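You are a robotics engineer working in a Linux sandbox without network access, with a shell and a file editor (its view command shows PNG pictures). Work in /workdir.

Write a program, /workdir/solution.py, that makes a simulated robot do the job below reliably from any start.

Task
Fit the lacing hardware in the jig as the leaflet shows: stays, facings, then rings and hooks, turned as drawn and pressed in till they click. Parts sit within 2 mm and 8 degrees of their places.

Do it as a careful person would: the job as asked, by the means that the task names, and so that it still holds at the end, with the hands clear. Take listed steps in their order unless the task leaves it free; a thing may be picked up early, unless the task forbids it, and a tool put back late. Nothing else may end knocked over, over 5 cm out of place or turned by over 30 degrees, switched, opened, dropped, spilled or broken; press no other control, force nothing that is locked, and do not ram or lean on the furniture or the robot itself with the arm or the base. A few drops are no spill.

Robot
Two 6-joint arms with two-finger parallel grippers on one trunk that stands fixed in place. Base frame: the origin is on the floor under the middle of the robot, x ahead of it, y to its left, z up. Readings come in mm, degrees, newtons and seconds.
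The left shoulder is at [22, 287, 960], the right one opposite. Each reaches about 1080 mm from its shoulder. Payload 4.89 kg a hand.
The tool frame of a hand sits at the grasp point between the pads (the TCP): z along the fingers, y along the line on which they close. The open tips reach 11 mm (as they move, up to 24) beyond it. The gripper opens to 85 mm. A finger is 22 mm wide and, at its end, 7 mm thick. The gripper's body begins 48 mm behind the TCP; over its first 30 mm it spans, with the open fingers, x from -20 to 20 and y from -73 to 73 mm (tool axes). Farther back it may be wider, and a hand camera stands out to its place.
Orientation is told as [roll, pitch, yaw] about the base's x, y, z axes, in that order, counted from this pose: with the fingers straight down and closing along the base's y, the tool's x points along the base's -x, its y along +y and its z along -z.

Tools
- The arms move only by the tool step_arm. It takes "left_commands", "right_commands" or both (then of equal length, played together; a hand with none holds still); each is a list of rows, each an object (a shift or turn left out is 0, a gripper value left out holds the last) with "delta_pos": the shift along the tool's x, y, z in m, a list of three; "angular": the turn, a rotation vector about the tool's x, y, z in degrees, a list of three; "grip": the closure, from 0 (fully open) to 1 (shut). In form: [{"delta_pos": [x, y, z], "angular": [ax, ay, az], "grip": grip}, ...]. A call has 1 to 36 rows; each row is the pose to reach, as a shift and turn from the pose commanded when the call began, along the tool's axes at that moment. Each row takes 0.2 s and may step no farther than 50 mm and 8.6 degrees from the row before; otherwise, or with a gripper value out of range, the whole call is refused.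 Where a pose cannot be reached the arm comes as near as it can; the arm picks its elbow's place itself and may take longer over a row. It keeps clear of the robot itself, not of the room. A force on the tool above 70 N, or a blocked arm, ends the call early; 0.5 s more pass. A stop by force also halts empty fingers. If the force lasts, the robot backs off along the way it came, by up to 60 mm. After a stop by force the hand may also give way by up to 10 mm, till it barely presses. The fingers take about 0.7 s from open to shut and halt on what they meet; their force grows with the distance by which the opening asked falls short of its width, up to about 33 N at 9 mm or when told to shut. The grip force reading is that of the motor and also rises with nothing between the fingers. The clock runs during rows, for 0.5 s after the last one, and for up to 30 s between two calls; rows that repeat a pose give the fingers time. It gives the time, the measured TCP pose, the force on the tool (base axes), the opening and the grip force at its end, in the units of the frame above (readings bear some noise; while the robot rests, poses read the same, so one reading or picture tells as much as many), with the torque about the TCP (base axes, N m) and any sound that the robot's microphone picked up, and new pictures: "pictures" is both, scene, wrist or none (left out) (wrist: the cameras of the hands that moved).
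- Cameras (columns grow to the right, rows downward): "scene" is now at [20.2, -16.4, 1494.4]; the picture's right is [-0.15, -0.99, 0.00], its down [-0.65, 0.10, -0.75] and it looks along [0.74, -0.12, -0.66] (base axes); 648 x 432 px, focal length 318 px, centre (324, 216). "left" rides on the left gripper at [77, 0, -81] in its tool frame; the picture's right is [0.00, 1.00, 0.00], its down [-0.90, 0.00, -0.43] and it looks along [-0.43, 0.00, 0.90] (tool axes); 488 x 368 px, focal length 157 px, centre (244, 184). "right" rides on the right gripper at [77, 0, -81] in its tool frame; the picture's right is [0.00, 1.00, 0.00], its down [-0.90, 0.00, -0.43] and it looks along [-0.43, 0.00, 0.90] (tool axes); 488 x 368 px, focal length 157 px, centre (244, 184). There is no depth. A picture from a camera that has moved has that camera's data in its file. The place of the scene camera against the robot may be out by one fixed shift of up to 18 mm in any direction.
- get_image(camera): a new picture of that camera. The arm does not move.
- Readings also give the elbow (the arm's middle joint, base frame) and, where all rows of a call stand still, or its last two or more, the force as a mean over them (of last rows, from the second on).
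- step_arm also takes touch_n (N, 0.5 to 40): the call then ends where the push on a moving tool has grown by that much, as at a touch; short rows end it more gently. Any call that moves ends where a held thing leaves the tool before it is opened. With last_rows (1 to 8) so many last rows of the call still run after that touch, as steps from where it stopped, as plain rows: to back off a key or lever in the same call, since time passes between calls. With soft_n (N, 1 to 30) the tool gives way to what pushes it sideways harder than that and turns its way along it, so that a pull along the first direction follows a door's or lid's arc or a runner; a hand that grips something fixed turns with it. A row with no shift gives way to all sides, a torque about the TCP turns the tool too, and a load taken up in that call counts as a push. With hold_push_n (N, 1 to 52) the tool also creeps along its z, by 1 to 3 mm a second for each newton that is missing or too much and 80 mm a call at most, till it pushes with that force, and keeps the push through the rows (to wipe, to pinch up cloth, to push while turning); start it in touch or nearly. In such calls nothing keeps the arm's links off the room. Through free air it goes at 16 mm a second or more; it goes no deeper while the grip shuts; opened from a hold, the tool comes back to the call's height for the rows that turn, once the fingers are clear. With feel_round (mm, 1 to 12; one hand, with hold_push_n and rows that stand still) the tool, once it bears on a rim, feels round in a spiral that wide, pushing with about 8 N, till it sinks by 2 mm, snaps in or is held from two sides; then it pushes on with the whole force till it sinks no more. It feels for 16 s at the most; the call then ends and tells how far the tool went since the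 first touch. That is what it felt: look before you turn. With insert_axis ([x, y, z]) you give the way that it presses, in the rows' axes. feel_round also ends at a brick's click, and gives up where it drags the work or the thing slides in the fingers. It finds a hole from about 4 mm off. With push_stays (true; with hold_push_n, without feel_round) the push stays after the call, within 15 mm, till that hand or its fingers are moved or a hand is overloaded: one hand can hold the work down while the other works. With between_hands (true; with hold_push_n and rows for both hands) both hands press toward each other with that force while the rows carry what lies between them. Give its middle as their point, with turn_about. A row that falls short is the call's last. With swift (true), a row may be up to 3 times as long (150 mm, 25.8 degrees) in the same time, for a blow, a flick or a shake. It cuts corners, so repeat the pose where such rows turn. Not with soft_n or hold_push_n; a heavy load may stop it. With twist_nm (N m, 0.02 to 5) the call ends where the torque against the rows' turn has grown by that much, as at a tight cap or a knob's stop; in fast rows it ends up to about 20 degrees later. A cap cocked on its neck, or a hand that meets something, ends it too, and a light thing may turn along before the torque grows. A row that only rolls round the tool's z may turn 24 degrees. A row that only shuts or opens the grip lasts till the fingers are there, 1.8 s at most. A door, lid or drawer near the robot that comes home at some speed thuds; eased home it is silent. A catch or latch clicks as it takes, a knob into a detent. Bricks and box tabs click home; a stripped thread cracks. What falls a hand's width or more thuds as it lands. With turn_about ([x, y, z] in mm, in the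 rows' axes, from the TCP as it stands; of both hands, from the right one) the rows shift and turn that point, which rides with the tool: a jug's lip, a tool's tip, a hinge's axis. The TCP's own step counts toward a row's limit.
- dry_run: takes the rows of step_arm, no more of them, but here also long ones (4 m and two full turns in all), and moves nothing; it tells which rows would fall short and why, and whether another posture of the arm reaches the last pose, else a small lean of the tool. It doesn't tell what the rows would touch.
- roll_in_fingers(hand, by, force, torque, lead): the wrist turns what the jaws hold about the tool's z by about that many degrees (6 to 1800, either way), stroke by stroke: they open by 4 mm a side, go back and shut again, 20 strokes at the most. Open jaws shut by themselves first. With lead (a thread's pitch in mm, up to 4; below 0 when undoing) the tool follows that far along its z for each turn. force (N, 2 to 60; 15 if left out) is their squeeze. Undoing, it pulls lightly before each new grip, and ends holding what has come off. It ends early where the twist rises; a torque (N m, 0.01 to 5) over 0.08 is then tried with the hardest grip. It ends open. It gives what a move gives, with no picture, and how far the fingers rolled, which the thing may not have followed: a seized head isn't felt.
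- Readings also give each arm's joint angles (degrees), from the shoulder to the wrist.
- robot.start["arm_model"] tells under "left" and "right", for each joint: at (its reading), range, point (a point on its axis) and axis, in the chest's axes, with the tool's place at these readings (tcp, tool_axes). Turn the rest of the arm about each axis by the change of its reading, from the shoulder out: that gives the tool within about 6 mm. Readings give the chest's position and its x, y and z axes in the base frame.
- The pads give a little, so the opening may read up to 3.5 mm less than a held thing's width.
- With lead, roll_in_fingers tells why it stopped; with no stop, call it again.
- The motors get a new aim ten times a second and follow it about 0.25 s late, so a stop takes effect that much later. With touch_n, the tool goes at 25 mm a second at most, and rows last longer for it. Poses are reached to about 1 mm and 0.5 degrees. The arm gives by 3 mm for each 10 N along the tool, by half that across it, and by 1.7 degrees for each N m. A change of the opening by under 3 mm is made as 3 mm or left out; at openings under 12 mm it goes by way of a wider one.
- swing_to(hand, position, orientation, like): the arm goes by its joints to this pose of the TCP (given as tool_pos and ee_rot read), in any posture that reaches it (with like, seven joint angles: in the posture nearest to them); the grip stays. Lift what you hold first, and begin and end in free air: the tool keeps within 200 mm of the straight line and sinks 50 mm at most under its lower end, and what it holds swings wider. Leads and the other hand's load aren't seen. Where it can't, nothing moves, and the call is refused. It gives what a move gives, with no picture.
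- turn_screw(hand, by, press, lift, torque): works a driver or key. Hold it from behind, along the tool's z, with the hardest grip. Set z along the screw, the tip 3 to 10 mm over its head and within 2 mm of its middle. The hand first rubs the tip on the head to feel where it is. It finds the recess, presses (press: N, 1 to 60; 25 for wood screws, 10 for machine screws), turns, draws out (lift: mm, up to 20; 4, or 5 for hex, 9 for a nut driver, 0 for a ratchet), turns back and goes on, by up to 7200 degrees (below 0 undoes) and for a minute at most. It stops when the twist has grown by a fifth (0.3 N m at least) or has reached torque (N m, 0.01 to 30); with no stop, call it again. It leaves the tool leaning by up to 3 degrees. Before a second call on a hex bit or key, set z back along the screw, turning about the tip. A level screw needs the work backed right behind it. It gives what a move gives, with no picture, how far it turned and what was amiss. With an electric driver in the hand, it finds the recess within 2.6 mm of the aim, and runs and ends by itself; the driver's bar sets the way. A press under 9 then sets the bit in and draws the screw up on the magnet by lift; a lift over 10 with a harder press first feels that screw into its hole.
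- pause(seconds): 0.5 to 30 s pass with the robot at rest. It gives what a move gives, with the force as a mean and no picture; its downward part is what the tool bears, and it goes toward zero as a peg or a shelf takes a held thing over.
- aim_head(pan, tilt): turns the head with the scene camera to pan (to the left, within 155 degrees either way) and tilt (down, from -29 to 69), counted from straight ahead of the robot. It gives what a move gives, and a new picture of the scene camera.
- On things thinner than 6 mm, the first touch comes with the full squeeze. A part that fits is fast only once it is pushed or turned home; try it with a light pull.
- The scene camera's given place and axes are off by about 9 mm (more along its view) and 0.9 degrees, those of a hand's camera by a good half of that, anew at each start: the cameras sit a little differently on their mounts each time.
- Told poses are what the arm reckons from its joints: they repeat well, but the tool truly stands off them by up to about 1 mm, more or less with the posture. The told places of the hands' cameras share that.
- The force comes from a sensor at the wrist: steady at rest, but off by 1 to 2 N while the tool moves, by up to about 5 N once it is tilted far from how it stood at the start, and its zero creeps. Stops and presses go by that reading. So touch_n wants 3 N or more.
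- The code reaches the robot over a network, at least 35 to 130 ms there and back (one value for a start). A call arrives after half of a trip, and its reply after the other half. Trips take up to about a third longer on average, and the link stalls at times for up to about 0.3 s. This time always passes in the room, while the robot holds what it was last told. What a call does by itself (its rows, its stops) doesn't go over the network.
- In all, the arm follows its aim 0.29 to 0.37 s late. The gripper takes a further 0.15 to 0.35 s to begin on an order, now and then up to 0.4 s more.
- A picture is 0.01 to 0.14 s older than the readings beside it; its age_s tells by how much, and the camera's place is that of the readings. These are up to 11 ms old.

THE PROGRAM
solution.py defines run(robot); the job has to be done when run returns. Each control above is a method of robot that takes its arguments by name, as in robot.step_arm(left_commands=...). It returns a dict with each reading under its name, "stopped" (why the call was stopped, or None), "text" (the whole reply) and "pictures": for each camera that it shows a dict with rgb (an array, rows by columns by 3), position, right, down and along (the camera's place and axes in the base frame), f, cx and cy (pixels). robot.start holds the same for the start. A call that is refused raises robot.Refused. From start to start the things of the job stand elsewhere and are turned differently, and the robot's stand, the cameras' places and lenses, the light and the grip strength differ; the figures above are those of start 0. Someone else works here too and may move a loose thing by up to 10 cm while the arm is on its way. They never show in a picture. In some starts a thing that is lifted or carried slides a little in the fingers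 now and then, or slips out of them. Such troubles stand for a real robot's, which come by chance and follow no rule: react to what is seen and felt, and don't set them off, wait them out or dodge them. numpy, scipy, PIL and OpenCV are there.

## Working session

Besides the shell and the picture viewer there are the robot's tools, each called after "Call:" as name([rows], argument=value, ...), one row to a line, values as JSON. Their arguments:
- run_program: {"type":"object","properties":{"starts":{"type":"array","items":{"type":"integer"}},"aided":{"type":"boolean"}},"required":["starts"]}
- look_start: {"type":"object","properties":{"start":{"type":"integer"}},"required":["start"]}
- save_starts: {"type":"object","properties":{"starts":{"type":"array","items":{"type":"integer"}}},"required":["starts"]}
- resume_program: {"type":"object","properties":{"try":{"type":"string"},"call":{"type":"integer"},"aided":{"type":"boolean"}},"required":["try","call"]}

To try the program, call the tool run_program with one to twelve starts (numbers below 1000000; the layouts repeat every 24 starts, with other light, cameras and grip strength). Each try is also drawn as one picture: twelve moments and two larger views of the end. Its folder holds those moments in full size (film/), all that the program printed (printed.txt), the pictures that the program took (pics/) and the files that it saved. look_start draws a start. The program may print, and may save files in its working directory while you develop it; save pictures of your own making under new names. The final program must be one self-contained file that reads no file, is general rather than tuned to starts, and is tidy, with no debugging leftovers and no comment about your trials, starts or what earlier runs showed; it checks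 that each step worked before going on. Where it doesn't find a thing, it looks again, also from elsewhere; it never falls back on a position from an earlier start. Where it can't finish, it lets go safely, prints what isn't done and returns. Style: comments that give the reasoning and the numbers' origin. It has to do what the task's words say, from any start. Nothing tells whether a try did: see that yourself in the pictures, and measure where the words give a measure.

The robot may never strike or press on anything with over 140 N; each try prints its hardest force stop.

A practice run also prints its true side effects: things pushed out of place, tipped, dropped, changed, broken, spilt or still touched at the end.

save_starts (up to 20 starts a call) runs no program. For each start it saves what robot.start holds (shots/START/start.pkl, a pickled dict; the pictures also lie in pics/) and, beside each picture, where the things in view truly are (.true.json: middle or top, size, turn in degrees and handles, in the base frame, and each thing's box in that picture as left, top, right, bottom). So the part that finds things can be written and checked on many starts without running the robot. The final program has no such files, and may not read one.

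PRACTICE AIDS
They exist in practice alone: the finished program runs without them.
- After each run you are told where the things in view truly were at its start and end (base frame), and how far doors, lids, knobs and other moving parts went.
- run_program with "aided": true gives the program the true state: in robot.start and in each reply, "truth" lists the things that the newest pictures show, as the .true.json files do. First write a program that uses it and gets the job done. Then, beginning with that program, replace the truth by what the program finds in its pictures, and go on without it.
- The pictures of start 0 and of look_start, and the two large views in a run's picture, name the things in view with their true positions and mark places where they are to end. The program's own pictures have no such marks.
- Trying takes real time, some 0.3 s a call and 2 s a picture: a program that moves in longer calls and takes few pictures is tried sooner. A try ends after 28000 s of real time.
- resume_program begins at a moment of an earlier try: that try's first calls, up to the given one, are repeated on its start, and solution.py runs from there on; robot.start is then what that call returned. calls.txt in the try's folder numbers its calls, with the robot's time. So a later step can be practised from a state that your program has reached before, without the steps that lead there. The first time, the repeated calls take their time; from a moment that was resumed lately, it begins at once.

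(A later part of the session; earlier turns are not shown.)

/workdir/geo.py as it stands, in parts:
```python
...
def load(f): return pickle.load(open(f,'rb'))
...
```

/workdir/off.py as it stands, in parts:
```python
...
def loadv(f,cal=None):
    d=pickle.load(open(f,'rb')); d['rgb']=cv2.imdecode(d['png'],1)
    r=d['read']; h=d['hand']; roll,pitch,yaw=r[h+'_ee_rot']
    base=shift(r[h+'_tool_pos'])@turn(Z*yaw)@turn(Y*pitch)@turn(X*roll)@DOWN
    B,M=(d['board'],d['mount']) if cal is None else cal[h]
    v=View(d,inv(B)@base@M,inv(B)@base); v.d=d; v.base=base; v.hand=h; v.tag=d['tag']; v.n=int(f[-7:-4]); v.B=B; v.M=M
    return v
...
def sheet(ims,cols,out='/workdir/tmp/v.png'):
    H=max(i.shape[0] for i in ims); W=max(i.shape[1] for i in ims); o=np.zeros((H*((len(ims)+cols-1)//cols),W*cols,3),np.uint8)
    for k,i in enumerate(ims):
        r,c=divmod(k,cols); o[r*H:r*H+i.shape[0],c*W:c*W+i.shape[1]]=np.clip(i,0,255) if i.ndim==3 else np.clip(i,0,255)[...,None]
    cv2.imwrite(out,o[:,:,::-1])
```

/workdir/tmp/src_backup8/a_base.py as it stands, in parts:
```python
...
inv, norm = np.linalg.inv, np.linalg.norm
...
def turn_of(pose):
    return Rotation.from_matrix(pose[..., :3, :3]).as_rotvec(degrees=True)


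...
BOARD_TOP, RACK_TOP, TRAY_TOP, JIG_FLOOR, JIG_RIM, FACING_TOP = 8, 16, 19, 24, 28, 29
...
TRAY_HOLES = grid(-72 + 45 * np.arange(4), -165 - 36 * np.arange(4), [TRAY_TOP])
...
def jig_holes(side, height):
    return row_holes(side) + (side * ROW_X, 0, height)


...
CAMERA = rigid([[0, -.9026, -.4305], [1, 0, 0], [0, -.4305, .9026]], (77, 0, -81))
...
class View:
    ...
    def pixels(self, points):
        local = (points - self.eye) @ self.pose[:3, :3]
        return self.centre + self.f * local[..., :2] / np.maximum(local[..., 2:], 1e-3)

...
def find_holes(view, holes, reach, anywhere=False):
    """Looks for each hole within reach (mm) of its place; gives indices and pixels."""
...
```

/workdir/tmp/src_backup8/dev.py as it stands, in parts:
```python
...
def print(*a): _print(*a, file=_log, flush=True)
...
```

```bash
cd /workdir && cat lg.sh && cut -c1-230 runs/032_start55/log.txt | sed -n 1,110p
```

```text
#!/bin/bash
# compact log
sed -e 's/array(//g; s/np.float64(\([^)]*\))/\1/g; s/\]), /] /g; s/  */ /g; s/\[ /[/g' runs/$1/log.txt | grep -v '^ *[~^]*$' | grep -v '^ r = f(self' | grep -v 'in g$' | grep -v '^left_\|^right_' | cut -c1-${2:-210}
trying again: the right camera's pictures do not agree with the board
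left [  0.    0.    0.1 731.2 -20.2 759.6] [-0.5 -0.2  0.1 -2.9  0.8  2.2]
right [  0.    0.1   0.4 710.7 -39.1 761.3] [ -0.7   0.4   0.2 -11.6 -15.9  -5.2]
[216 v47 c55] inspect [ -72. -236.   25.] -> None (2, 0) []
[240 v50 c58] inspect [  18. -236.   25.] -> None (3, 0) []
[261 v53 c61] inspect [ -72. -272.   25.] -> None (3, 0) []
[279 v56 c64] inspect [-122. -210.    6.] -> None (3, 0) []
[295 v59 c67] inspect [ -72. -114.   19.] -> None (3, 0) []
[310 v62 c70] inspect [   2. -240.   25.] -> None (3, 0) []
[310 v62 c70] SURVEY 13 rin [ -20.8 -164.6   18.2] yaw -90 t0 HOLE; rin [ -31.8 -240.2   27.7] yaw -90 t5; rin [ -32.  -275.5   27. ] yaw -87 t10; rin [  12.2 -276.6   26.3] yaw -93 t1; bla [-97.2 -10.6  15.1] yaw 70 t102; rin [-1
[327 v64 c73] strip near stay [ 0.  0. -0.] [  8.3 242.   -8.    8.3 242.   -8. ] [(-90.0, 0)]
[327 v64 c73] DO carry_strip left pick 0 width 27.6 opening 37.5 cost 4.3
[341 v64 c78]   took 27.4 at [-0.3 -0.   0.1] ask 0 N 21.2
[342 v65 c79]   held [ 0.3  0.1  0.2 -0.  -0.6  0.7]
[349 v66 c82]   held [ 0.2 -0.1 -0.  -0.  -0.  -0.1]
[358 v66 c84]   let go [-31.8  44.4  48.3] F [-0.6, 0.4, -0.1] w 27.4  
[367 v68 c88] strip near stay [ 0.2 -0.4  0. ] [ 0.2 -0.2  0.8  0.2 -0.2  0.3] [(-90.0, 0)]
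[375 v70 c90] strip far stay [ 0.   0.  -0.1] [ -7.5 242.   -8.   -7.7 242.   -8. ] [(90.0, 0)]
[375 v70 c90] DO carry_strip left pick 0 width 27.6 opening 37.5 cost 4.3
[389 v70 c95]   took 27.4 at [ 0.1 -0.1 -0. ] ask 0 N 20.8
[390 v71 c96]   held [-0.1  0.1 -0.3 -0.3 -0.1  0.3]
[397 v72 c99]   held [ 0.4 -0.   0.1  0.  -0.1 -0. ]
[406 v72 c101]   let go [33.  43.6 48.2] F [-0.5, 0.7, 0.2] w 27.4  
[415 v74 c105] strip far stay [ 0.1 -0.6 -0.1] [ 0.7 -0.3  0.3  0.4 -0.3  0. ] [(90.0, 0)]
[422 v76 c107] strip near facing [ 0.  0. -0.] [-40.7 242.1 -10.  -40.7 242.1 -10. ] [(-90.0, 0)]
[422 v76 c107] DO carry_strip left pick 0 width 27.6 opening 37.5 cost 4.3
[437 v76 c112]   took 27.4 at [ 0.1  0.  -0.1] ask 0 N 21.0
[438 v77 c113]   held [ 0.3 -0.   0.4  0.1 -0.  -0.2]
[446 v78 c116]   held [ 0.4 -0.1 -0.  -0.1  0.  -0.3]
[454 v78 c118]   let go [-32.   44.1  49.4] F [-0.3, 0.4, 3.9] w 27.4  
[463 v80 c122] strip near facing [0.1 0.6 0.1] [ 0.3 -0.   0.6  0.5 -0.   0.2] [(-90.0, 0)]
[471 v82 c124] strip far facing [ 0.   0.  -0.1] [ 41.7 241.8 -10.   41.6 241.8 -10. ] [(90.0, 0)]
[471 v82 c124] DO carry_strip left pick 0 width 27.6 opening 37.5 cost 4.3
[485 v82 c129]   took 27.4 at [ 0.  -0.1  0.1] ask 0 N 20.5
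[486 v83 c130]   held [-0.5  0.  -0.3 -0.5 -0.  -0.4]
[493 v84 c133]   held [ 1.3 -0.1  0.1  0.  -0.1  0.1]
[502 v84 c135]   let go [33.1 44.1 49.4] F [0.0, 0.7, 0.6] w 27.4  
[511 v86 c139] strip far facing [ 0.1 -0.7  0.1] [ 0.2 -0.1  0.5  0.3 -0.1  0.3] [(90.0, 0)]
[511 v86 c139] SEAT 0 ring
[528 v92 c145] ROUND [0. 0. 0. 0. 0. 0.] 14 rin [ -66.  -237.    18.2] yaw -90 t0 HOLE
[538 v94 c147] inspect [ -20.8 -164.6   18.2] -> rin [ -20.7 -164.9   18.2] yaw -91 t0 HOLE (2, np.float64(1.96)) [('bra', array([ -19.5, -164.7,   18.4]), -90.0, 0)]
[538 v94 c147] DO fit_part left pick 0 width 11.8 kind 0 cost 27.8 opening 19.8 lean 0
[559 v94 c154]   took 11.8 at [-0.3  0.   0.1] ask 7.8 N 13.3
[566 v94 c155]   hover rin [24.9 83.9 43.9] yaw 90 t0 [('bra', array([24.8, 84.2, 44.4]), 91.0, 0)]
[572 v94 c158]   press (22,)  [37.  83.7 53.6] F [-4.9, 2.4, 20.0] w 11.8  {'heard': 'snap'}
[572 v94 c158]   let go [37.  83.7 53.6] F [-4.9, 2.4, 20.0] w 11.8  {'heard': 'snap'}
[576 v94 c161] SEAT 1 ring
[601 v97 c165] inspect [ -66.  -237.    18.2] -> None (3, 0) []
[633 v104 c172] ROUND [0. 0. 0. 0. 0. 0.] 14 rin [ -21.  -257.3   25.9] yaw -89 t11
[655 v107 c175] inspect [  12.2 -276.6   26.3] -> None (2, np.float64(1.09)) []
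[677 v110 c178] inspect [ -31.8 -240.2   27.7] -> None (3, 0) []
[705 v117 c185] ROUND [0. 0. 0. 0. 0. 0.] 16 rin [   1.7 -229.3   24.9] yaw -92 t6
[725 v120 c188] inspect [ -43.7 -192.7   24.2] -> None (2, 0) []
[754 v127 c195] ROUND [0. 0. 0. 0. 0. 0.] 16 rin [  -4.6 -243.9   26. ] yaw -93 t7
[767 v130 c198] inspect [   1.9 -193.1   24.1] -> None (3, 0) []
[791 v137 c205] ROUND [0. 0. 0. 0. 0. 0.] 16 rin [-84.8 -72.7  15.7] yaw -119 t60
[807 v140 c208] inspect [   1.7 -229.3   24.9] -> None (2, 0) []
[832 v147 c215] ROUND [0. 0. 0. 0. 0. 0.] 16 rin [ -17.1 -197.6   25.2] yaw -88 t7
[848 v150 c218] inspect [ -17.1 -197.6   25.2] -> None (3, 0) []
[874 v157 c225] ROUND [0. 0. 0. 0. 0. 0.] 15 rin [-84.8 -72.7  15.7] yaw -119 t60
[892 v160 c228] inspect [  -4.6 -243.9   26. ] -> None (2, 0) []
[924 v167 c235] ROUND [0. 0. 0. 0. 0. 0.] 16 rin [   1.7 -193.3   24.2] yaw -91 t6
[940 v170 c238] inspect [ -43.5 -192.6   24.4] -> None (3, 0) []
[965 v177 c245] ROUND [0. 0. 0. 0. 0. 0.] 16 rin [  -4.5 -243.5   27. ] yaw -90 t9
[980 v180 c248] inspect [   1.7 -193.3   24.2] -> None (3, 0) []
[1004 v187 c255] ROUND [0. 0. 0. 0. 0. 0.] 15 rin [  -4.5 -243.5   27. ] yaw -90 t9
[1021 v190 c258] inspect [  -4.5 -243.5   27. ] -> None (2, 0) []
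[1055 v197 c265] ROUND [0. 0. 0. 0. 0. 0.] 16 rin [   1.8 -192.9   24.6] yaw -92 t3
[1072 v200 c268] inspect [ -43.6 -192.4   24.2] -> None (3, 0) []
[1097 v207 c275] ROUND [0. 0. 0. 0. 0. 0.] 16 rin [  -4.5 -243.4   27.6] yaw -89 t9
[1111 v210 c278] inspect [   1.8 -192.9   24.6] -> None (3, 0) []
[1135 v217 c285] ROUND [0. 0. 0. 0. 0. 0.] 15 rin [  -4.5 -243.4   27.6] yaw -89 t9
[1150 v220 c288] inspect [  -4.5 -243.4   27.6] -> None (2, 0) []
[1177 v227 c295] ROUND [0. 0. 0. 0. 0. 0.] 16 rin [   2.  -228.6   24.5] yaw -88 t9
[1194 v230 c298] inspect [   1.7 -192.4   24.4] -> None (3, 0) []
[1217 v237 c305] ROUND [0. 0. 0. 0. 0. 0.] 16 rin [  -4.5 -243.7   26.6] yaw -92 t7
[1231 v240 c308] inspect [  -4.5 -243.7   26.6] -> None (2, 0) []
[1256 v247 c315] ROUND [0. 0. 0. 0. 0. 0.] 16 rin [ -43.4 -192.8   24.6] yaw -93 t3
[1270 v250 c318] inspect [ -43.4 -192.8   24.6] -> None (3, 0) []
[1293 v257 c325] ROUND [0. 0. 0. 0. 0. 0.] 16 rin [  -5.  -244.2   27.1] yaw -94 t8
[1306 v260 c328] inspect [  -5.  -244.2   27.1] -> None (2, 0) []
[1332 v267 c335] ROUND [0. 0. 0. 0. 0. 0.] 16 rin [ -43.2 -191.6   24.9] yaw -89 t14
[1347 v270 c338] inspect [   2.  -228.6   24.5] -> None (3, 0) []
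[1371 v277 c345] ROUND [0. 0. 0. 0. 0. 0.] 16 rin [  -4.4 -243.6   26.4] yaw -90 t7
[1385 v280 c348] inspect [  -4.4 -243.6   26.4] -> None (2, 0) []
[1411 v287 c355] ROUND [0. 0. 0. 0. 0. 0.] 16 rin [   2.  -193.1   24.6] yaw -92 t4
[1425 v290 c358] inspect [   2.  -193.1   24.6] -> None (2, 0) []
[1450 v297 c365] ROUND [0. 0. 0. 0. 0. 0.] 16 rin [  -5.  -243.9   27.5] yaw -93 t5
[1464 v300 c368] inspect [  -5.  -243.9   27.5] -> None (3, 0) []
[1491 v307 c375] ROUND [0. 0. 0. 0. 0. 0.] 16 rin [   1.6 -193.7   24.4] yaw -89 t10
[1504 v310 c378] inspect [ -32.  -275.5   27. ] -> None (3, 0) []
[1526 v317 c385] ROUND [0. 0. 0. 0. 0. 0.] 16 rin [   1.8 -228.3   25.2] yaw -87 t11
[1543 v320 c388] inspect [   1.6 -193.7   24.4] -> None (2, 0) []
[1567 v327 c395] ROUND [0. 0. 0. 0. 0. 0.] 16 rin [  -4.4 -243.8   26.4] yaw -89 t7
[1582 v330 c398] inspect [  -4.4 -243.8   26.4] -> None (2, 0) []
[1614 v337 c405] ROUND [0. 0. 0. 0. 0. 0.] 16 rin [   2.2 -191.9   24.5] yaw -88 t12
[1627 v340 c408] inspect [ -21.  -257.3   25.9] -> None (2, 0) []
[1650 v347 c415] ROUND [0. 0. 0. 0. 0. 0.] 16 bla [-82.4  32.6  19.7] yaw 76 t103
[1682 v350 c418] inspect [   1.8 -228.3   25.2] -> None (3, 0) []
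[1709 v357 c425] ROUND [0. 0. 0. 0. 0. 0.] 16 rin [  -4.1 -243.5   26.3] yaw -89 t8
[1726 v360 c428] inspect [  -4.1 -243.5   26.3] -> None (2, 0) []
[1757 v367 c435] ROUND [0. 0. 0. 0. 0. 0.] 16 rin [   1.9 -228.6   25. ] yaw -89 t6
[1786 v370 c438] inspect [   1.9 -228.6   25. ] -> None (3, 0) []
[1815 v377 c445] ROUND [0. 0. 0. 0. 0. 0.] 15 bla [-82.4  32.6  19.7] yaw 76 t103
[1827 v380 c448] inspect [   2.2 -191.9   24.5] -> None (3, 0) []
[1851 v387 c455] ROUND [0. 0. 0. 0. 0. 0.] 15 rin [  -4.4 -243.6   26.4] yaw -89 t8
[1867 v390 c458] inspect [  -4.4 -243.6   26.4] -> None (2, 0) []
[1901 v397 c465] ROUND [0. 0. 0. 0. 0. 0.] 16 rin [   2.1 -228.7   24.8] yaw -91 t5
[1931 v400 c468] inspect [   2.1 -228.7   24.8] -> None (3, 0) []
[1956 v407 c475] ROUND [0. 0. 0. 0. 0. 0.] 16 rin [  -4.1 -243.8   26.9] yaw -89 t5
```

```bash
cd /workdir && cat off.py && ls runs/032_start55 | head -30 && ls runs/032_start55/pics | head -30 && head -40 runs/032_start55/calls.txt | cut -c1-200
```

```text
import pickle,glob,sys,time
for _f in sorted(glob.glob('/workdir/src/[a-x]_*.py')): exec(compile(open(_f).read(),_f,'exec'))
np.set_printoptions(precision=2, suppress=True, linewidth=200)
def loadv(f,cal=None):
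    d=pickle.load(open(f,'rb')); d['rgb']=cv2.imdecode(d['png'],1)
    r=d['read']; h=d['hand']; roll,pitch,yaw=r[h+'_ee_rot']
    base=shift(r[h+'_tool_pos'])@turn(Z*yaw)@turn(Y*pitch)@turn(X*roll)@DOWN
    B,M=(d['board'],d['mount']) if cal is None else cal[h]
    v=View(d,inv(B)@base@M,inv(B)@base); v.d=d; v.base=base; v.hand=h; v.tag=d['tag']; v.n=int(f[-7:-4]); v.B=B; v.M=M
    return v
def loadrun(run):
    st=pickle.load(open(f'/workdir/runs/{run}/cal.pkl','rb'))
    cal={h['name']:(h['board'],h['mount']) for h in st['hands']}
    return [loadv(f,cal) for f in sorted(glob.glob(f'/workdir/runs/{run}/v[0-9]*.pkl'))]
def crop(v,at,r=22,n=240):
    w=unit(at-v.eye); a=unit(np.cross(w,Z)+1e-6*X); b=np.cross(w,a); s=np.linspace(-r,r,n)
    P=at+s[None,:,None]*a+s[:,None,None]*b
    uv=v.pixels(P).astype(np.float32)
    im=cv2.remap(v.rgb,uv,None,cv2.INTER_CUBIC)
    def to(pts):
        d=pts-v.eye; q=d*(((at-v.eye)@w)/(d@w))[...,None]+v.eye-at
        return np.stack([q@a,q@b],-1)*(n-1)/(2*r)+(n-1)/2
    return im,to
def sheet(ims,cols,out='/workdir/tmp/v.png'):
    H=max(i.shape[0] for i in ims); W=max(i.shape[1] for i in ims); o=np.zeros((H*((len(ims)+cols-1)//cols),W*cols,3),np.uint8)
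    for k,i in enumerate(ims):
        r,c=divmod(k,cols); o[r*H:r*H+i.shape[0],c*W:c*W+i.shape[1]]=np.clip(i,0,255) if i.ndim==3 else np.clip(i,0,255)[...,None]
    cv2.imwrite(out,o[:,:,::-1])
cal.pkl
calls.txt
film
film.png
log.txt
pics
printed.txt
seat0.pkl
seat1.pkl
solution.py
v001.pkl
v002.pkl
v003.pkl
v004.pkl
v005.pkl
v006.pkl
v007.pkl
v008.pkl
v009.pkl
v010.pkl
v011.pkl
v012.pkl
v013.pkl
v014.pkl
v015.pkl
v016.pkl
v017.pkl
v018.pkl
v019.pkl
v020.pkl
000_left.json
000_left.png
000_right.json
000_right.png
000_scene.json
000_scene.png
002_right.json
002_right.png
004_right.json
004_right.png
005_right.json
005_right.png
007_right.json
007_right.png
008_right.json
008_right.png
010_right.json
010_right.png
011_right.json
011_right.png
013_right.json
013_right.png
017_scene.json
017_scene.png
019_right.json
019_right.png
021_right.json
021_right.png
022_right.json
022_right.png
1 3.5 s step_arm
2 7.2 s step_arm
3 9.6 s step_arm
4 12.7 s step_arm
5 16.8 s step_arm
6 20.3 s step_arm
7 23.6 s step_arm
8 30.4 s step_arm
9 33.7 s step_arm
10 35.9 s step_arm
11 40.2 s step_arm
12 41.4 s aim_head
13 43.3 s step_arm
14 48.0 s step_arm
15 50.4 s step_arm
16 53.5 s step_arm
17 57.5 s step_arm
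18 61.6 s step_arm
19 64.9 s step_arm
20 71.8 s step_arm
21 75.1 s step_arm
22 79.7 s step_arm
23 85.2 s step_arm
24 87.8 s step_arm
25 90.8 s step_arm
26 94.5 s step_arm
27 98.0 s step_arm
28 101.3 s step_arm
29 108.2 s step_arm
30 111.7 s step_arm
31 116.2 s step_arm
32 118.5 s step_arm
33 120.9 s step_arm
34 123.3 s step_arm
35 125.8 s step_arm
36 128.2 s step_arm
37 130.5 s step_arm
38 133.5 s step_arm
39 136.1 s step_arm
40 138.4 s step_arm
```

```bash
cd /workdir && cat > tmp/cal1.py <<'E'
from off import *
run=sys.argv[1]
st=pickle.load(open(f'/workdir/runs/{run}/cal.pkl','rb'))
vs=[loadv(f) for f in sorted(glob.glob(f'/workdir/runs/{run}/v[0-9]*.pkl'))[:18]]
holes = np.vstack([TRAY_HOLES, jig_holes(-1, JIG_FLOOR), jig_holes(1, JIG_FLOOR)])
ims=[]
for v in vs:
    print(v.n,v.hand,np.r_[turn_of(v.B),v.B[:3,3]],np.r_[turn_of(inv(CAMERA)@v.M),(inv(CAMERA)@v.M)[:3,3]], len(find_holes(v,holes,8)[0]), len(find_holes(v,holes,3)[0]))
    im=cv2.resize(v.rgb,None,fx=1.5,fy=1.5,interpolation=cv2.INTER_CUBIC)
    for p in v.pixels(holes): cv2.circle(im,tuple(np.rint((p+.5)*1.5-.5).astype(int).tolist()),5,(255,0,0),1)
    ims.append(im[:400])
sheet([ims[i] for i in (0,1,2,8,9,10)],2)
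E
PYTHONPATH=$PYTHONPATH:. python3 tmp/cal1.py 032_start55
```

```text
1 right [  0.   0.   0. 750. -16. 760.] [0. 0. 0. 0. 0. 0.] 2 1
2 right [ -0.     0.     0.31 720.72 -23.37 767.4 ] [-0.56  0.28  0.26 -0.01 -0.45  0.42] 23 21
3 right [ -0.04  -0.02   0.61 720.58 -23.14 767.99] [-0.74  0.45  0.   -0.01 -0.03  0.05] 3 1
4 right [ -0.12  -0.03  -0.7  698.48 -34.13 755.77] [ -0.72  -0.55   0.87  -0.01 -28.36 -10.33] 0 0
5 right [ -0.08  -0.03  -0.01 706.47 -29.99 759.74] [ -0.73  -0.09   0.38   0.01 -18.    -5.86] 1 0
6 right [ -0.11  -0.03  -0.83 706.15 -27.08 759.28] [ -0.71  -0.68   0.94   4.35 -19.15  -6.46] 1 1
7 right [ -0.1   -0.03  -0.47 707.55 -31.83 759.52] [ -0.72  -0.42   0.69  -1.23 -18.63  -6.24] 0 0
8 right [ -0.1   -0.03  -0.43 707.42 -31.82 759.6 ] [ -0.72  -0.39   0.66  -1.26 -18.6   -6.3 ] 1 0
9 right [  0.   0.   0. 750. -16. 760.] [0. 0. 0. 0. 0. 0.] 1 1
10 right [ -0.     0.     0.22 721.09 -23.31 767.52] [-0.62  0.3   0.28 -0.01 -0.37  0.39] 22 20
11 right [  0.05   0.04  -0.38 722.83 -23.48 768.25] [-0.64 -0.09  0.77 -0.01 -0.02  0.04] 2 1
12 right [ -0.02   0.03  -1.43 708.9  -31.59 760.35] [ -0.65  -0.98   1.42  -0.24 -18.72  -7.05] 0 0
13 right [ -0.     0.02  -1.26 708.51 -31.11 760.57] [ -0.64  -0.82   1.32  -0.14 -18.42  -7.03] 0 0
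14 right [ -0.     0.02  -1.26 708.5  -31.09 760.57] [ -0.64  -0.81   1.32  -0.14 -18.41  -7.02] 2 1
15 right [ -0.01   0.02  -1.7  711.08 -36.76 760.44] [ -0.63  -1.13   1.63  -5.51 -18.9   -7.34] 5 0
16 right [  0.     0.09  -0.26 711.7  -40.26 761.38] [ -0.65  -0.04   0.64 -11.97 -16.27  -5.89] 8 7
17 left [  0.02   0.08   0.4  710.67 -39.07 761.33] [0. 0. 0. 0. 0. 0.] 0 0
18 left [  0.     0.     0.16 730.54 -16.3  760.57] [-0.29 -0.07 -0.07  0.    0.04 -0.04] 15 15
```

View /workdir/tmp/v.png

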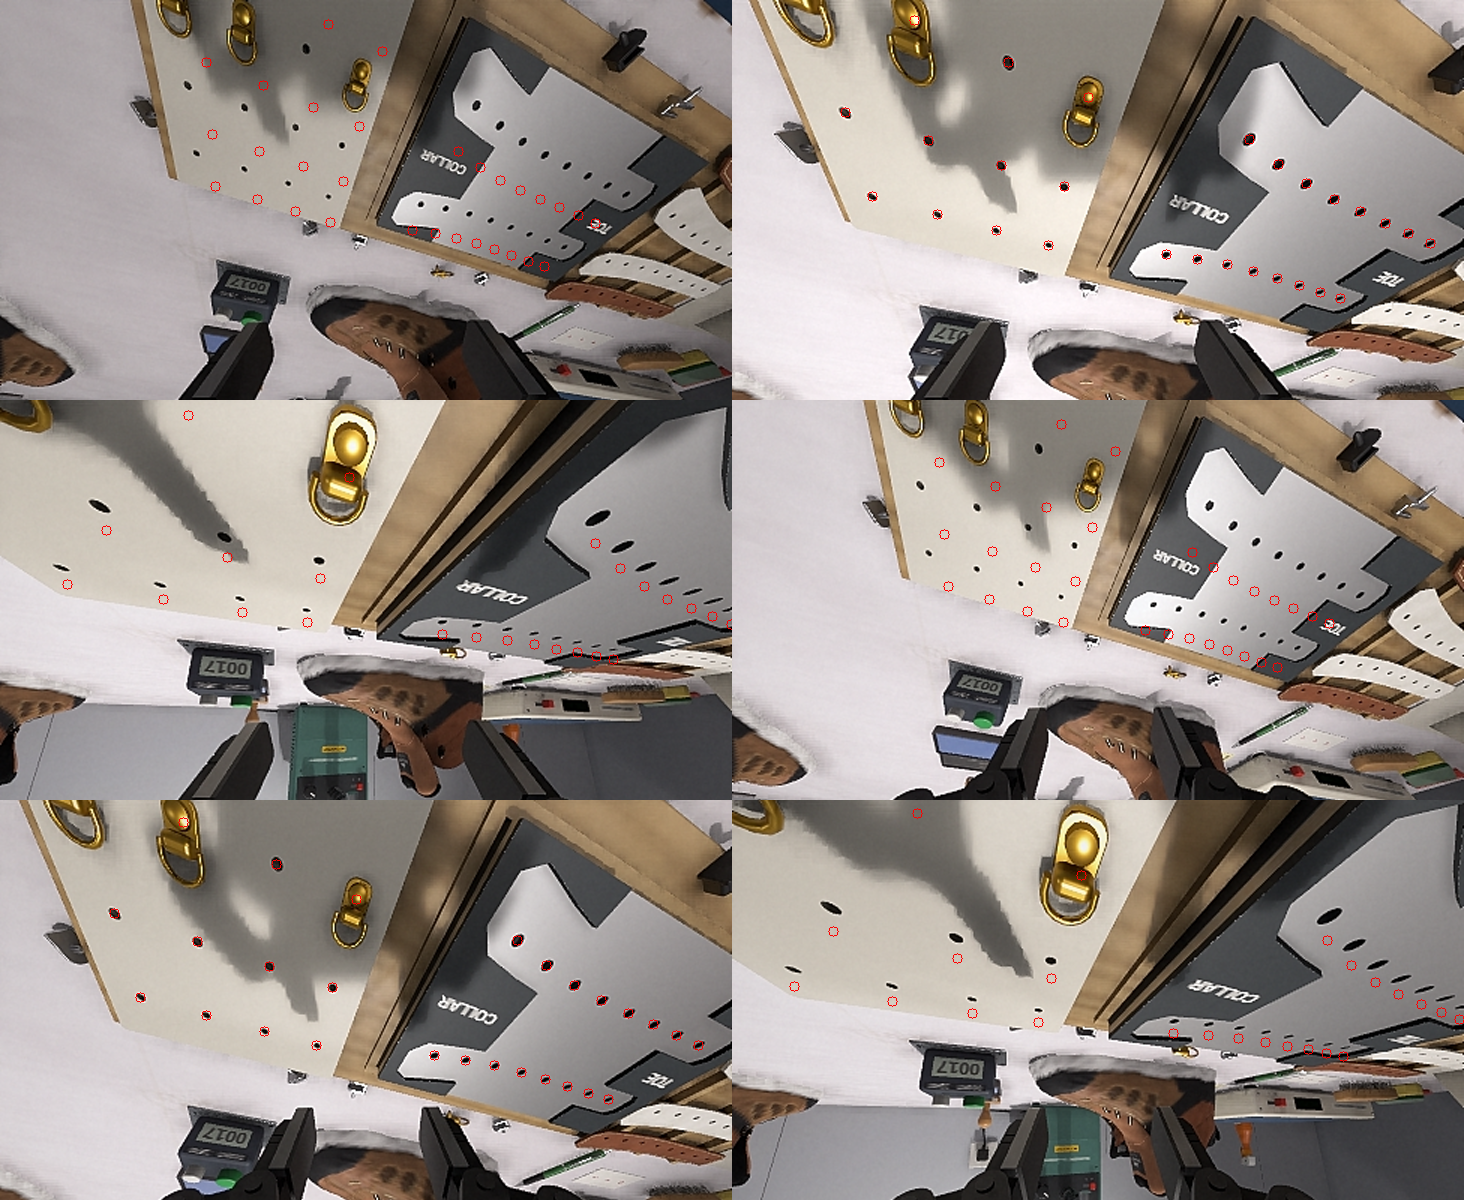

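```bash
cd /workdir && ./lg.sh 032_start48 260 | grep -n 'SEAT\|SURVEY\|trying\|END\|Trouble' | cut -c1-260 | tail -40; ./lg.sh 032_start48 2000 | grep SURVEY
```

```text
4:[186 v38 c43] SURVEY 16 rin [102. -50.6 7.5] yaw 77 t8; rin [32.8 -304.6 7.5] yaw -25 t3; rin [109.3 -274.2 7.6] yaw 96 t19; sil [19.1 -273. 19.4] yaw -88 t0 HOLE; bla [70.4 -299.9 14.8] yaw -169 t102; sil [94.5 25.7 13.7] yaw -85 t108; rin [-20.9 -200.7 18.
16:trying again: something slipped out of the right hand
22:trying again: the fingers shut on 8.3 mm, not 28.8
25:trying again: something slipped out of the right hand
48:[470 v79 c145] SEAT 0 ring
55:[516 v81 c161] SEAT 1 ring
67:[616 v85 c190] SEAT 2 ring
84:[738 v92 c230] SEAT 3 ring
87:trying again: the fingers shut on 0.0 mm, not 11.8
101:[865 v105 c273] SEAT 4 ring
105:trying again: something slipped out of the right hand
132:[1130 v138 c359] SEAT 5 ring
144:[1219 v142 c385] SEAT 6 ring
161:[1347 v149 c427] SEAT 7 ring
173:[1434 v153 c455] SEAT 8 black hook
190:[1560 v160 c496] SEAT 9 black hook
207:[1696 v167 c539] SEAT 10 silver hook
214:[1743 v169 c554] SEAT 11 silver hook
226:[1817 v173 c581] SEAT 12 silver hook
241:trying again: the silver hook does not stand in the fingers as it should
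250:[2027 v191 c645] SEAT 13 silver hook
269:[2201 v207 c696] SEAT 14 silver hook
294:[2378 v217 c756] SEAT 15 silver hook
304:[2665 v272 c816] SURVEY 15 
317:[2995 v328 c876] SURVEY 15 
318:[3088 v356 c906] SURVEY 16 sil [0.9 -87.7 36.2] yaw -5 t34
329: raise Trouble(f"no {seat.shape.name} could be found and fitted")
330:<run_path>.Trouble: no silver hook could be found and fitted
331:END fitted 15 laid 4 sim 3137 real 4402 cpu 542 mem 281
[186 v38 c43] SURVEY 16 rin [102. -50.6 7.5] yaw 77 t8; rin [32.8 -304.6 7.5] yaw -25 t3; rin [109.3 -274.2 7.6] yaw 96 t19; sil [19.1 -273. 19.4] yaw -88 t0 HOLE; bla [70.4 -299.9 14.8] yaw -169 t102; sil [94.5 25.7 13.7] yaw -85 t108; rin [-20.9 -200.7 18.2] yaw -88 t0 HOLE; rin [112.5 -152.7 5.3] yaw 24 t61; sil [-106.5 -200.9 7.5] yaw -174 t52; rin [-110. -323.7 4.6] yaw 171 t63; bla [-44.1 -135.1 15.1] yaw 20 t103; rin [-35.8 -334.8 8.2] yaw -78 t177; sil [-100.4 63.9 14.7] yaw 118 t114; sil [-104.4 -244.7 6.2] yaw 151 t128; sil [116.2 -214.7 9.3] yaw -47 t111; rin [-98.6 -44.1 6.7] yaw -49 t9
[2665 v272 c816] SURVEY 15 
[2995 v328 c876] SURVEY 15 
[3088 v356 c906] SURVEY 16 sil [0.9 -87.7 36.2] yaw -5 t34
```

```bash
cd /workdir && ./lg.sh 032_start48 230 | sed -n '12,30p;84,131p;226,320p'
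```

```text
[242 v46 c62] strip far stay [0. 0. -0.] [-9.1 242.2 -8. -9.2 242.2 -8. ] [(90.0, 0)]
[242 v46 c62] DO carry_strip right pick 5 width 27.6 opening 37.5 cost 5.2
[257 v46 c67] took 27.2 at [-0.1 -0.1 -0.2] ask 0 N 34.3
[258 v47 c68] held [-0.4 0. -0.2 0.1 -0.7 0.2]
trying again: something slipped out of the right hand
[262 v47 c69] let go [31.5 43.2 64.3] F [0.4, -0.7, -0.2] w 0.0 the held thing left the 
[272 v49 c73] strip far stay [-1.3 0.8 0.1] [0.2 -1.1 0.7 0.5 -1.1 4.4] [(90.0, 1)]
[289 v55 c79] ROUND [0. 0. 0. 0. 0. 0.] 16 rin [-98.6 -44.1 6.7] yaw -49 t9
[289 v55 c79] DO carry_strip right pick 4 width 28.8 opening 38.8 cost 15.2
MISS right [38.9 17.5 58.8] [33.6 17.2 49.2] [-0.9 -0.5 -0.1] [665.8 119.3 86.1 -78.4] [13.2, 48.1, 0.0, 70.1, 118.9, 86.8, -78.0]
trying again: the fingers shut on 8.3 mm, not 28.8
[302 v55 c84] let go [39.3 17.5 58.2] F [24.9, 2.2, 28.2] w 8.3 
MISS right [38.9 17.3 61.3] [33.6 17.2 49.2] [-0.4 -0.9 -0.5] [665.8 119.3 86.1 -78.4] [13.2, 48.2, 0.0, 69.3, 117.7, 87.1, -77.7]
trying again: something slipped out of the right hand
[317 v57 c90] strip far stay [-1.1 0.2 0.4] [-1.8 -1.2 0.8 -0.7 -1.2 4.1] [(90.0, 1)]
[334 v63 c96] ROUND [0. 0. -0.2 0.6 0.2 -0. ] 16 rin [-98.6 -44.1 6.7] yaw -49 t9
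[334 v63 c96] DO carry_strip right pick 4 width 28.1 opening 38.1 cost 9.2
[347 v63 c101] took 27.5 at [-0.4 0.1 -0. ] ask 0 N 33.3
[348 v64 c102] held [1.6 -0. -0.1 0.3 -2.4 -0.7]
[738 v92 c230] SEAT 3 ring
[751 v95 c233] inspect [-98.6 -44.1 6.7] -> rin [-96.1 -36.9 7.7] yaw -70 t7 (3, 1.74) [('bra', [-95.8, -37.3, 8.2] -70.0, 7)]
[751 v95 c233] DO shift_part right pick 8 width 11.8 kind 0 cost 27.6 opening 19.8 pitch 0 lean 0.4 sink 8.7 aimed 1 hole 9
trying again: the fingers shut on 0.0 mm, not 11.8
[770 v95 c238] let go [-106.5 -39.6 38.1] F [-2.1, -0.3, 9.8] w 0.0 
[791 v101 c246] ROUND [0. 0. 0. 0. 0. 0.] 16 rin [-96.1 -36.9 7.7] yaw -70 t7
[801 v103 c248] inspect [109. -274.4 7.6] -> rin [109.1 -274.1 7.1] yaw 97 t15 (2, 1.26) [('bra', [108. , -274.5, 7.3] 97.0, 12)]
[801 v103 c248] DO shift_part right pick 14 width 11.8 kind 0 cost 24.2 opening 19.8 pitch 0 lean 1.5 sink 6.4 aimed 1 hole 9
[816 v103 c254] took 12.1 at [-0.1 0.1 0.1] ask 8.1 N 17.8
[819 v103 c255] hover rin [12.4 -202.2 36.1] yaw 105 t2 [('bra', [12.1, -203.4, 38.3] 105.0, 4)]
[823 v103 c256] let go [23.3 -199.2 43.3] F [0.5, 0.4, 0.8] w 12.1 
[832 v105 c260] inspect [12. -202.6 20.6] -> rin [12. -202.1 18.2] yaw 105 t0 HOLE (2, 1.88) [('bra', [11.1, -203.4, 18.3] 105.0, 0)]
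[832 v105 c260] DO fit_part right pick 0 width 11.8 kind 0 cost 27.8 opening 19.8 lean 0
[848 v105 c266] took 12.1 at [-0.1 -0.2 -0. ] ask 8.1 N 18.1
[854 v105 c267] hover rin [-25.5 60.3 44.7] yaw -90 t0 [('bra', [-24.8, 59.6, 45.2] -91.0, 0)]
[860 v105 c270] press (22,) [-37.3 59.9 53.9] F [-4.2, -2.2, 20.0] w 12.1 {'heard': 'snap'}
[860 v105 c270] let go [-37.3 59.9 53.9] F [-4.2, -2.2, 20.0] w 12.1 {'heard': 'snap'}
[865 v105 c273] SEAT 4 ring
[873 v107 c275] inspect [112.6 -152.9 5.3] -> rin [112.7 -152.8 5.2] yaw 19 t61 (2, 1.42) [('bra', [113.1, -152.5, 5.3] 27.0, 60)]
[873 v107 c275] DO shift_part right pick 2 width 28.7 kind 1 cost 56.7 opening 36.7 pitch 60 lean 0.8 sink 8.3 aimed 1 hole 5
[895 v107 c282] took 28.4 at [-0.1 -0.1 -0. ] ask 24.4 N 14.6
trying again: something slipped out of the right hand
[898 v107 c283] let go [-14.2 -189.5 61.6] F [4.1, -0.8, -2.7] w 22.4 the held thing left the 
[918 v113 c291] ROUND [0. 0. 0. 0. 0. 0.] 16 rin [37.5 -161.5 28.2] yaw -81 t157
[928 v115 c293] inspect [37.5 -161.5 28.2] -> rin [37.7 -161.2 28.1] yaw -80 t157 (2, 1.88) [('bra', [37.1, -162.4, 28.3] -80.0, 157)]
[928 v115 c293] DO shift_part right pick 38 width 11.8 kind 0 cost 109.8 opening 19.8 pitch 25 lean 94.1 sink -10.5 aimed 0 hole 9
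[943 v115 c299] took 12.1 at [-0. -0. 0.] ask 8.1 N 18.1
[946 v115 c300] hover rin [18.1 -200.7 45.3] yaw -90 t94 [('bra', [18.1, -201.4, 47.3] -91.0, 94)]
[949 v115 c301] let go [33.5 -201. 46. ] F [-0.7, 0.5, 2.4] w 12.1 
[970 v118 c306] inspect [18. -201. 36.2] -> None (3, 0) []
[993 v124 c312] ROUND [0. 0. 0. 0. 0. 0.] 16 rin [-4.1 -207.9 28.1] yaw -86 t175
[1002 v126 c314] inspect [-4.1 -207.9 28.1] -> rin [-3.5 -207.3 27.5] yaw -88 t179 (2, 1.89) [('bra', [-4.9, -208.4, 27.3] -87.0, 180)]
[1002 v126 c314] DO shift_part right pick 38 width 11.8 kind 0 cost 107.3 opening 19.8 pitch -50 lean 92.3 sink -18.2 aimed 0 hole 9
[1020 v126 c320] took 12.1 at [0. 0. -0.1] ask 8.1 N 18.2
[1025 v126 c321] hover rin [17.7 -200.8 40.5] yaw 45 t92 [('bra', [18.1, -201.4, 40.3] 46.0, 92)]
[1028 v126 c322] let go [30.1 -213.4 49.8] F [-1.9, 0.8, 4.2] w 12.1 the force on the tool ch 
[1048 v130 c328] inspect [18. -201. 32.1] -> rin [26.1 -209.5 23.2] yaw 42 t34 (4, 1.59) [('bra', [26.1, -209.4, 23.3] 43.0, 33)]
[1048 v130 c328] DO shift_part right pick 30 width 11.8 kind 0 cost 27.1 opening 19.8 pitch 5 lean 1.1 sink 5 aimed 1 hole 9
[1063 v130 c334] took 12.1 at [0.3 -0.4 0.1] ask 8.1 N 17.7
[1066 v130 c335] hover rin [15.2 -196. 36.9] yaw 30 t1 [('bra', [15.1, -196.4, 38.3] 31.0, 1)]
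[1069 v130 c336] let go [21.9 -207.3 46.7] F [0.5, 0.1, 0.0] w 12.1 the force on the tool ch 
[1091 v136 c344] ROUND [0. 0. 0. 0. 0. 0.] 16 rin [15. -195.9 22.4] yaw 30 t1
[1098 v138 c346] inspect [15. -195.9 22.4] -> rin [15.2 -195.4 18.2] yaw 29 t0 HOLE (2, 1.52) [('bra', [15.1, -195.4, 18.3] 30.0, 0)]
[1098 v138 c346] DO fit_part right pick 0 width 11.8 kind 0 cost 31.9 opening 19.8 lean 0
[1114 v138 c352] took 12.1 at [-0.1 0.3 -0.1] ask 8.1 N 17.6
[1120 v138 c353] hover rin [25.4 35.6 44.5] yaw 90 t0 [('bra', [25.2, 34.6, 45.2] 91.0, 2)]
[1126 v138 c356] press (22,) [37. 35.8 53.7] F [-3.9, -2.6, 20.2] w 12.1 {'heard': 'snap'}
[1126 v138 c356] let go [37. 35.8 53.7] F [-3.9, -2.6, 20.2] w 12.1 {'heard': 'snap'}
[1817 v173 c581] SEAT 12 silver hook
[1824 v175 c583] inspect [94.5 25.7 13.7] -> sil [95.1 25.8 14.1] yaw -89 t109 (2, 1.75) [('sil', [95.2, 24.5, 14.2] -95.0, 108)]
[1824 v175 c583] DO shift_part right pick 45 width 18.6 kind 3 cost 126.6 opening 26.6 pitch -10 lean 97.1 sink -8.1 aimed 0 hole 10
[1844 v175 c589] took 20.1 at [0. 0. 0.] ask 15.6 N 14.5
[1850 v175 c590] hover sil [18.5 -237.3 36.6] yaw -82 t97 [('sil', [19. , -238.4, 37.3] -77.0, 93)]
[1852 v175 c591] let go [22.7 -246.4 46.5] F [-0.7, -0.6, 0.9] w 20.1 
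[1866 v177 c595] inspect [18. -237. 27.4] -> sil [12.8 -233.1 25.2] yaw -180 t97 (2, 1.38) [('sil', [13. , -232.4, 25.3] -142.0, 108)]
[1866 v177 c595] DO shift_part right pick 9 width 16.8 kind 0 cost 45.5 opening 24.8 pitch -80 lean 9.1 sink 7.6 aimed 1 hole 0
[1884 v177 c601] took 17.2 at [-0.1 -0. -0.3] ask 13.2 N 14.9
[1892 v177 c602] hover sil [-70.5 -165.6 37. ] yaw 150 t9 [('sil', [-70.9, -166.3, 36.2] 147.0, 19)]
[1895 v177 c603] let go [-88.1 -155.6 37. ] F [6.0, -1.6, -3.8] w 17.2 the force on the tool ch 
[1911 v180 c608] inspect [-71. -165.8 20.8] -> sil [-71.6 -165.8 19.4] yaw 156 t0 HOLE (3, 1.69) [('sil', [-71.9, -166.3, 19.2] 157.0, 0)]
[1911 v180 c608] DO fit_part right pick 0 width 16.8 kind 0 cost 22 opening 24.8 lean 0
[1927 v180 c614] took 16.8 at [0.2 0.1 -0.3] ask 12.8 N 14.1
[1931 v180 c615] hover sil [35. -59.7 45.4] yaw 90 t0 [('sil', [35.2, -60.4, 45.2] 91.0, 0)]
trying again: the silver hook does not stand in the fingers as it should
[1943 v180 c619] let go [-72.1 -166.1 45.3] F [-1.1, -0.6, 3.4] w 13.9 
[1963 v186 c627] ROUND [-0. 0. 0.1 -0.8 -0.1 -0. ] 16 sil [-72.2 -164.8 19.4] yaw 154 t0 HOLE
[1992 v191 c632] inspect [-72.2 -164.8 19.4] -> sil [-71.9 -164.8 19.4] yaw 154 t0 HOLE (5, 1.09) [('sil', [-72.3, -165.6, 19.2] 154.0, 0)]
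[1992 v191 c632] DO fit_part right pick 0 width 16.8 kind 0 cost 47 opening 24.8 lean 0
[2011 v191 c638] took 16.8 at [0. 0.4 -0.2] ask 12.8 N 14.9
[2016 v191 c639] hover sil [35.4 -60.4 44.5] yaw 90 t0 [('sil', [35.5, -61.4, 44.2] 89.0, 1)]
[2022 v191 c642] press (22,) [34.8 -59.8 54.1] F [-5.9, -2.3, 21.4] w 16.8 {'heard': 'snap'}
[2022 v191 c642] let go [34.8 -59.8 54.1] F [-5.9, -2.3, 21.4] w 16.8 {'heard': 'snap'}
[2027 v191 c645] SEAT 13 silver hook
[2038 v194 c648] inspect [115.8 -214.7 9.3] -> None (3, 0) [('sil', [115.8, -215.3, 9.3] -47.0, 112)]
[2060 v200 c654] ROUND [0. 0. 0. 0. 0. 0.] 15 sil [-104.8 -244.5 6.2] yaw 151 t128
[2079 v202 c657] inspect [-99.6 64.4 14.7] -> sil [-100.6 64.6 13.5] yaw 98 t109 (2, 1.35) [('sil', [-100.7, 64.3, 14.1] 96.0, 108)]
[2079 v202 c657] DO shift_part right pick 8 width 16.8 kind 0 cost 67.7 opening 24.8 pitch -80 lean 21.9 sink 6.5 aimed 1 hole 0
[2095 v202 c663] took 16.8 at [0. 0.2 -0.2] ask 12.8 N 17.8
[2102 v202 c664] hover sil [-68.5 -166.8 36.2] yaw 150 t22 [('sil', [-68.3, -166.6, 37.2] 150.0, 21)]
[2104 v202 c665] let go [-85.4 -156.8 39.6] F [5.5, -1.5, -3.6] w 16.8 the force on the tool ch 
[2122 v205 c670] inspect [-69.4 -166.7 21.3] -> sil [-69.6 -168.2 23.5] yaw 152 t36 (3, 1.16) []
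[2122 v205 c670] DO shift_part right pick 5 width 16.8 kind 0 cost 25.8 opening 24.8 pitch -35 lean 0.6 sink 7 aimed 1 hole 9
[2141 v205 c676] took 17.2 at [-0.1 0.2 -0.2] ask 13.2 N 15.4
[2144 v205 c677] hover sil [17. -200.7 37.1] yaw 150 t1 []
[2148 v205 c678] let go [13.3 -197.9 45.7] F [3.3, -1.4, -1.5] w 17.2 
[2157 v207 c682] inspect [18. -201.2 21.4] -> sil [17.9 -201.1 19.4] yaw 151 t0 HOLE (2, 1.36) [('sil', [17.8, -201.4, 19.3] 150.0, 0)]
[2157 v207 c682] DO fit_part right pick 0 width 16.8 kind 0 cost 22 opening 24.8 lean 0
[2176 v207 c688] took 16.8 at [0.2 -0.2 0. ] ask 12.8 N 17.6
[2190 v207 c690] hover sil [-35.3 -60.3 45.4] yaw -90 t0 [('sil', [-35.5, -61.5, 46.2] -90.0, 1)]
[2197 v207 c693] press (22,) [-34.5 -60.2 53.9] F [-4.3, -2.6, 20.5] w 16.8 {'heard': 'snap'}
[2197 v207 c693] let go [-34.5 -60.2 53.9] F [-4.3, -2.6, 20.5] w 16.8 {'heard': 'snap'}
[2201 v207 c696] SEAT 14 silver hook
[2208 v209 c698] inspect [-104.8 -244.5 6.2] -> sil [-107.2 -244.8 6.4] yaw 156 t109 (2, 1.3) [('sil', [-107.1, -244.7, 6.3] 149.0, 109)]
[2208 v209 c698] DO shift_part right pick 0 width 19.2 kind 3 cost 108.4 opening 27.2 pitch 55 lean 62.4 sink -1.1 aimed 0 hole 6
[2225 v209 c704] took 20.1 at [-0.3 -0.2 -0.1] ask 16.1 N 11.9
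[2228 v209 c705] hover sil [-26.8 -237. 34.3] yaw 43 t62 [('sil', [-26.2, -237.5, 36.3] 44.0, 65)]
[2231 v209 c706] let go [-19.8 -230.1 43.6] F [-2.1, 0.0, 5.4] w 20.1 
[2245 v211 c710] inspect [-27. -237. 25.] -> sil [-31.1 -241.5 24.7] yaw 180 t102 (2, 1.26) [('sil', [-31.2, -241.5, 25.3] -176.0, 108)]
[2245 v211 c710] DO shift_part right pick 8 width 16.8 kind 0 cost 52.2 opening 24.8 pitch 75 lean 19.1 sink 6.9 aimed 1 hole 2
[2260 v211 c716] took 17.2 at [-0. 0.1 -0.4] ask 13.2 N 14.2
[2269 v211 c718] hover sil [-69.8 -235.4 36.7] yaw -150 t19 [('sil', [-70.2, -235.6, 37.3] -153.0, 26)]
[2272 v211 c719] let go [-85.3 -245.1 38. ] F [3.2, -2.0, -2.3] w 17.2 the force on the tool ch 
[2286 v213 c723] inspect [-69.6 -235.8 21.1] -> sil [-69.2 -235.6 22.7] yaw -149 t21 (2, 1.45) [('sil', [-70.2, -236.6, 23.3] -151.0, 23)]
[2297 v213 c727] press (5,) [-72.8 -237.1 55.9] F [-0.6, -1.1, 4.5] w 0.0 
[2299 v213 c728] PRESSED 5 False
[2308 v215 c730] inspect [-69.2 -235.6 22.7] -> sil [-70.3 -236.3 21.8] yaw -150 t17 (2, 1.29) [('sil', [-71.2, -236.6, 22.3] -149.0, 18)]
[2308 v215 c730] DO shift_part right pick 5 width 16.8 kind 0 cost 25.2 opening 24.8 pitch -15 lean 1 sink 7.6 aimed 1 hole 10
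[2330 v215 c737] took 17.2 at [-0.2 0. 0. ] ask 13.2 N 17.8
[2333 v215 c738] hover sil [18.2 -237.3 37.1] yaw -150 t1 [('sil', [17.8, -237.4, 37.3] -149.0, 3)]
[2337 v215 c739] let go [20.6 -235.8 46.3] F [1.8, -1.9, -0.9] w 17.2 the force on the tool ch 
[2346 v217 c743] inspect [18.2 -237.1 20.8] -> sil [18. -236.9 19.4] yaw -149 t0 HOLE (2, 1.15) [('sil', [18.8, -237.4, 19.3] -150.0, 0)]
[2346 v217 c743] DO fit_part right pick 0 width 16.8 kind 0 cost 22 opening 24.8 lean 0
[2362 v217 c749] took 16.8 at [0.1 -0. -0.1] ask 12.8 N 17.6
[2367 v217 c750] hover sil [38.6 -84. 44.8] yaw 90 t0 [('sil', [38.5, -84.4, 45.2] 90.0, 1)]
[2374 v217 c753] press (22,) [38.7 -84. 53.7] F [-6.4, -2.3, 21.7] w 16.8 {'heard': 'snap'}
[2374 v217 c753] let go [38.7 -84. 53.7] F [-6.4, -2.3, 21.7] w 16.8 {'heard': 'snap'}
[2378 v217 c756] SEAT 15 silver hook
[2513 v248 c789] inspect [208. -208. 6.] -> None (3, 0) []
[2535 v251 c793] inspect [108. -222. 6.] -> None (2, 0) []
[2554 v254 c797] inspect [208. 138. 6.] -> None (3, 0) []
[2571 v257 c800] inspect [-72. -114. 19.] -> None (2, 0) []
[2598 v260 c804] inspect [176. 0. 6.] -> None (3, 0) []
[2616 v263 c807] inspect [-2. 82. 34.] -> None (3, 0) []
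[2632 v266 c810] inspect [72. 118. 19.] -> None (3, 0) []
[2646 v269 c813] inspect [-94. -148. 14.] -> None (2, 0) []
[2665 v272 c816] inspect [-136. -188. 6.] -> None (3, 0) []
[2665 v272 c816] SURVEY 15 
[2768 v295 c839] inspect [178. 10. 6.] -> None (3, 0) []
[2792 v298 c843] inspect [204. -268. 6.] -> None (2, 0) []
[2809 v301 c846] inspect [-72. 114. 19.] -> None (3, 0) []
[2825 v304 c849] inspect [208. -252. 6.] -> None (3, 0) []
[2845 v307 c852] inspect [202. -194. 6.] -> None (3, 0) []
[2864 v310 c855] inspect [72. -114. 19.] -> None (3, 0) []
[2881 v313 c858] inspect [210. -224. 6.] -> None (3, 0) []
[2897 v316 c861] inspect [0. 92. 34.] -> None (2, 0) []
[2921 v319 c864] inspect [210. -240. 6.] -> None (2, 0) []
[2944 v322 c868] inspect [100. -304. 6.] -> None (3, 0) []
[2972 v325 c872] inspect [108. -222. 6.] -> None (2, 0) [('sil', [115.8, -215.3, 9.3] -47.0, 112)]
[2995 v328 c876] inspect [94. -290. 14.] -> None (3, 0) []
[2995 v328 c876] SURVEY 15 
[3088 v356 c906] SURVEY 16 sil [0.9 -87.7 36.2] yaw -5 t34
[3114 v359 c909] inspect [0.9 -87.7 36.2] -> None (2, 0) []
[3137 v365 c915] ROUND [0. 0. 0. 0. 0. 0.] 15 
```

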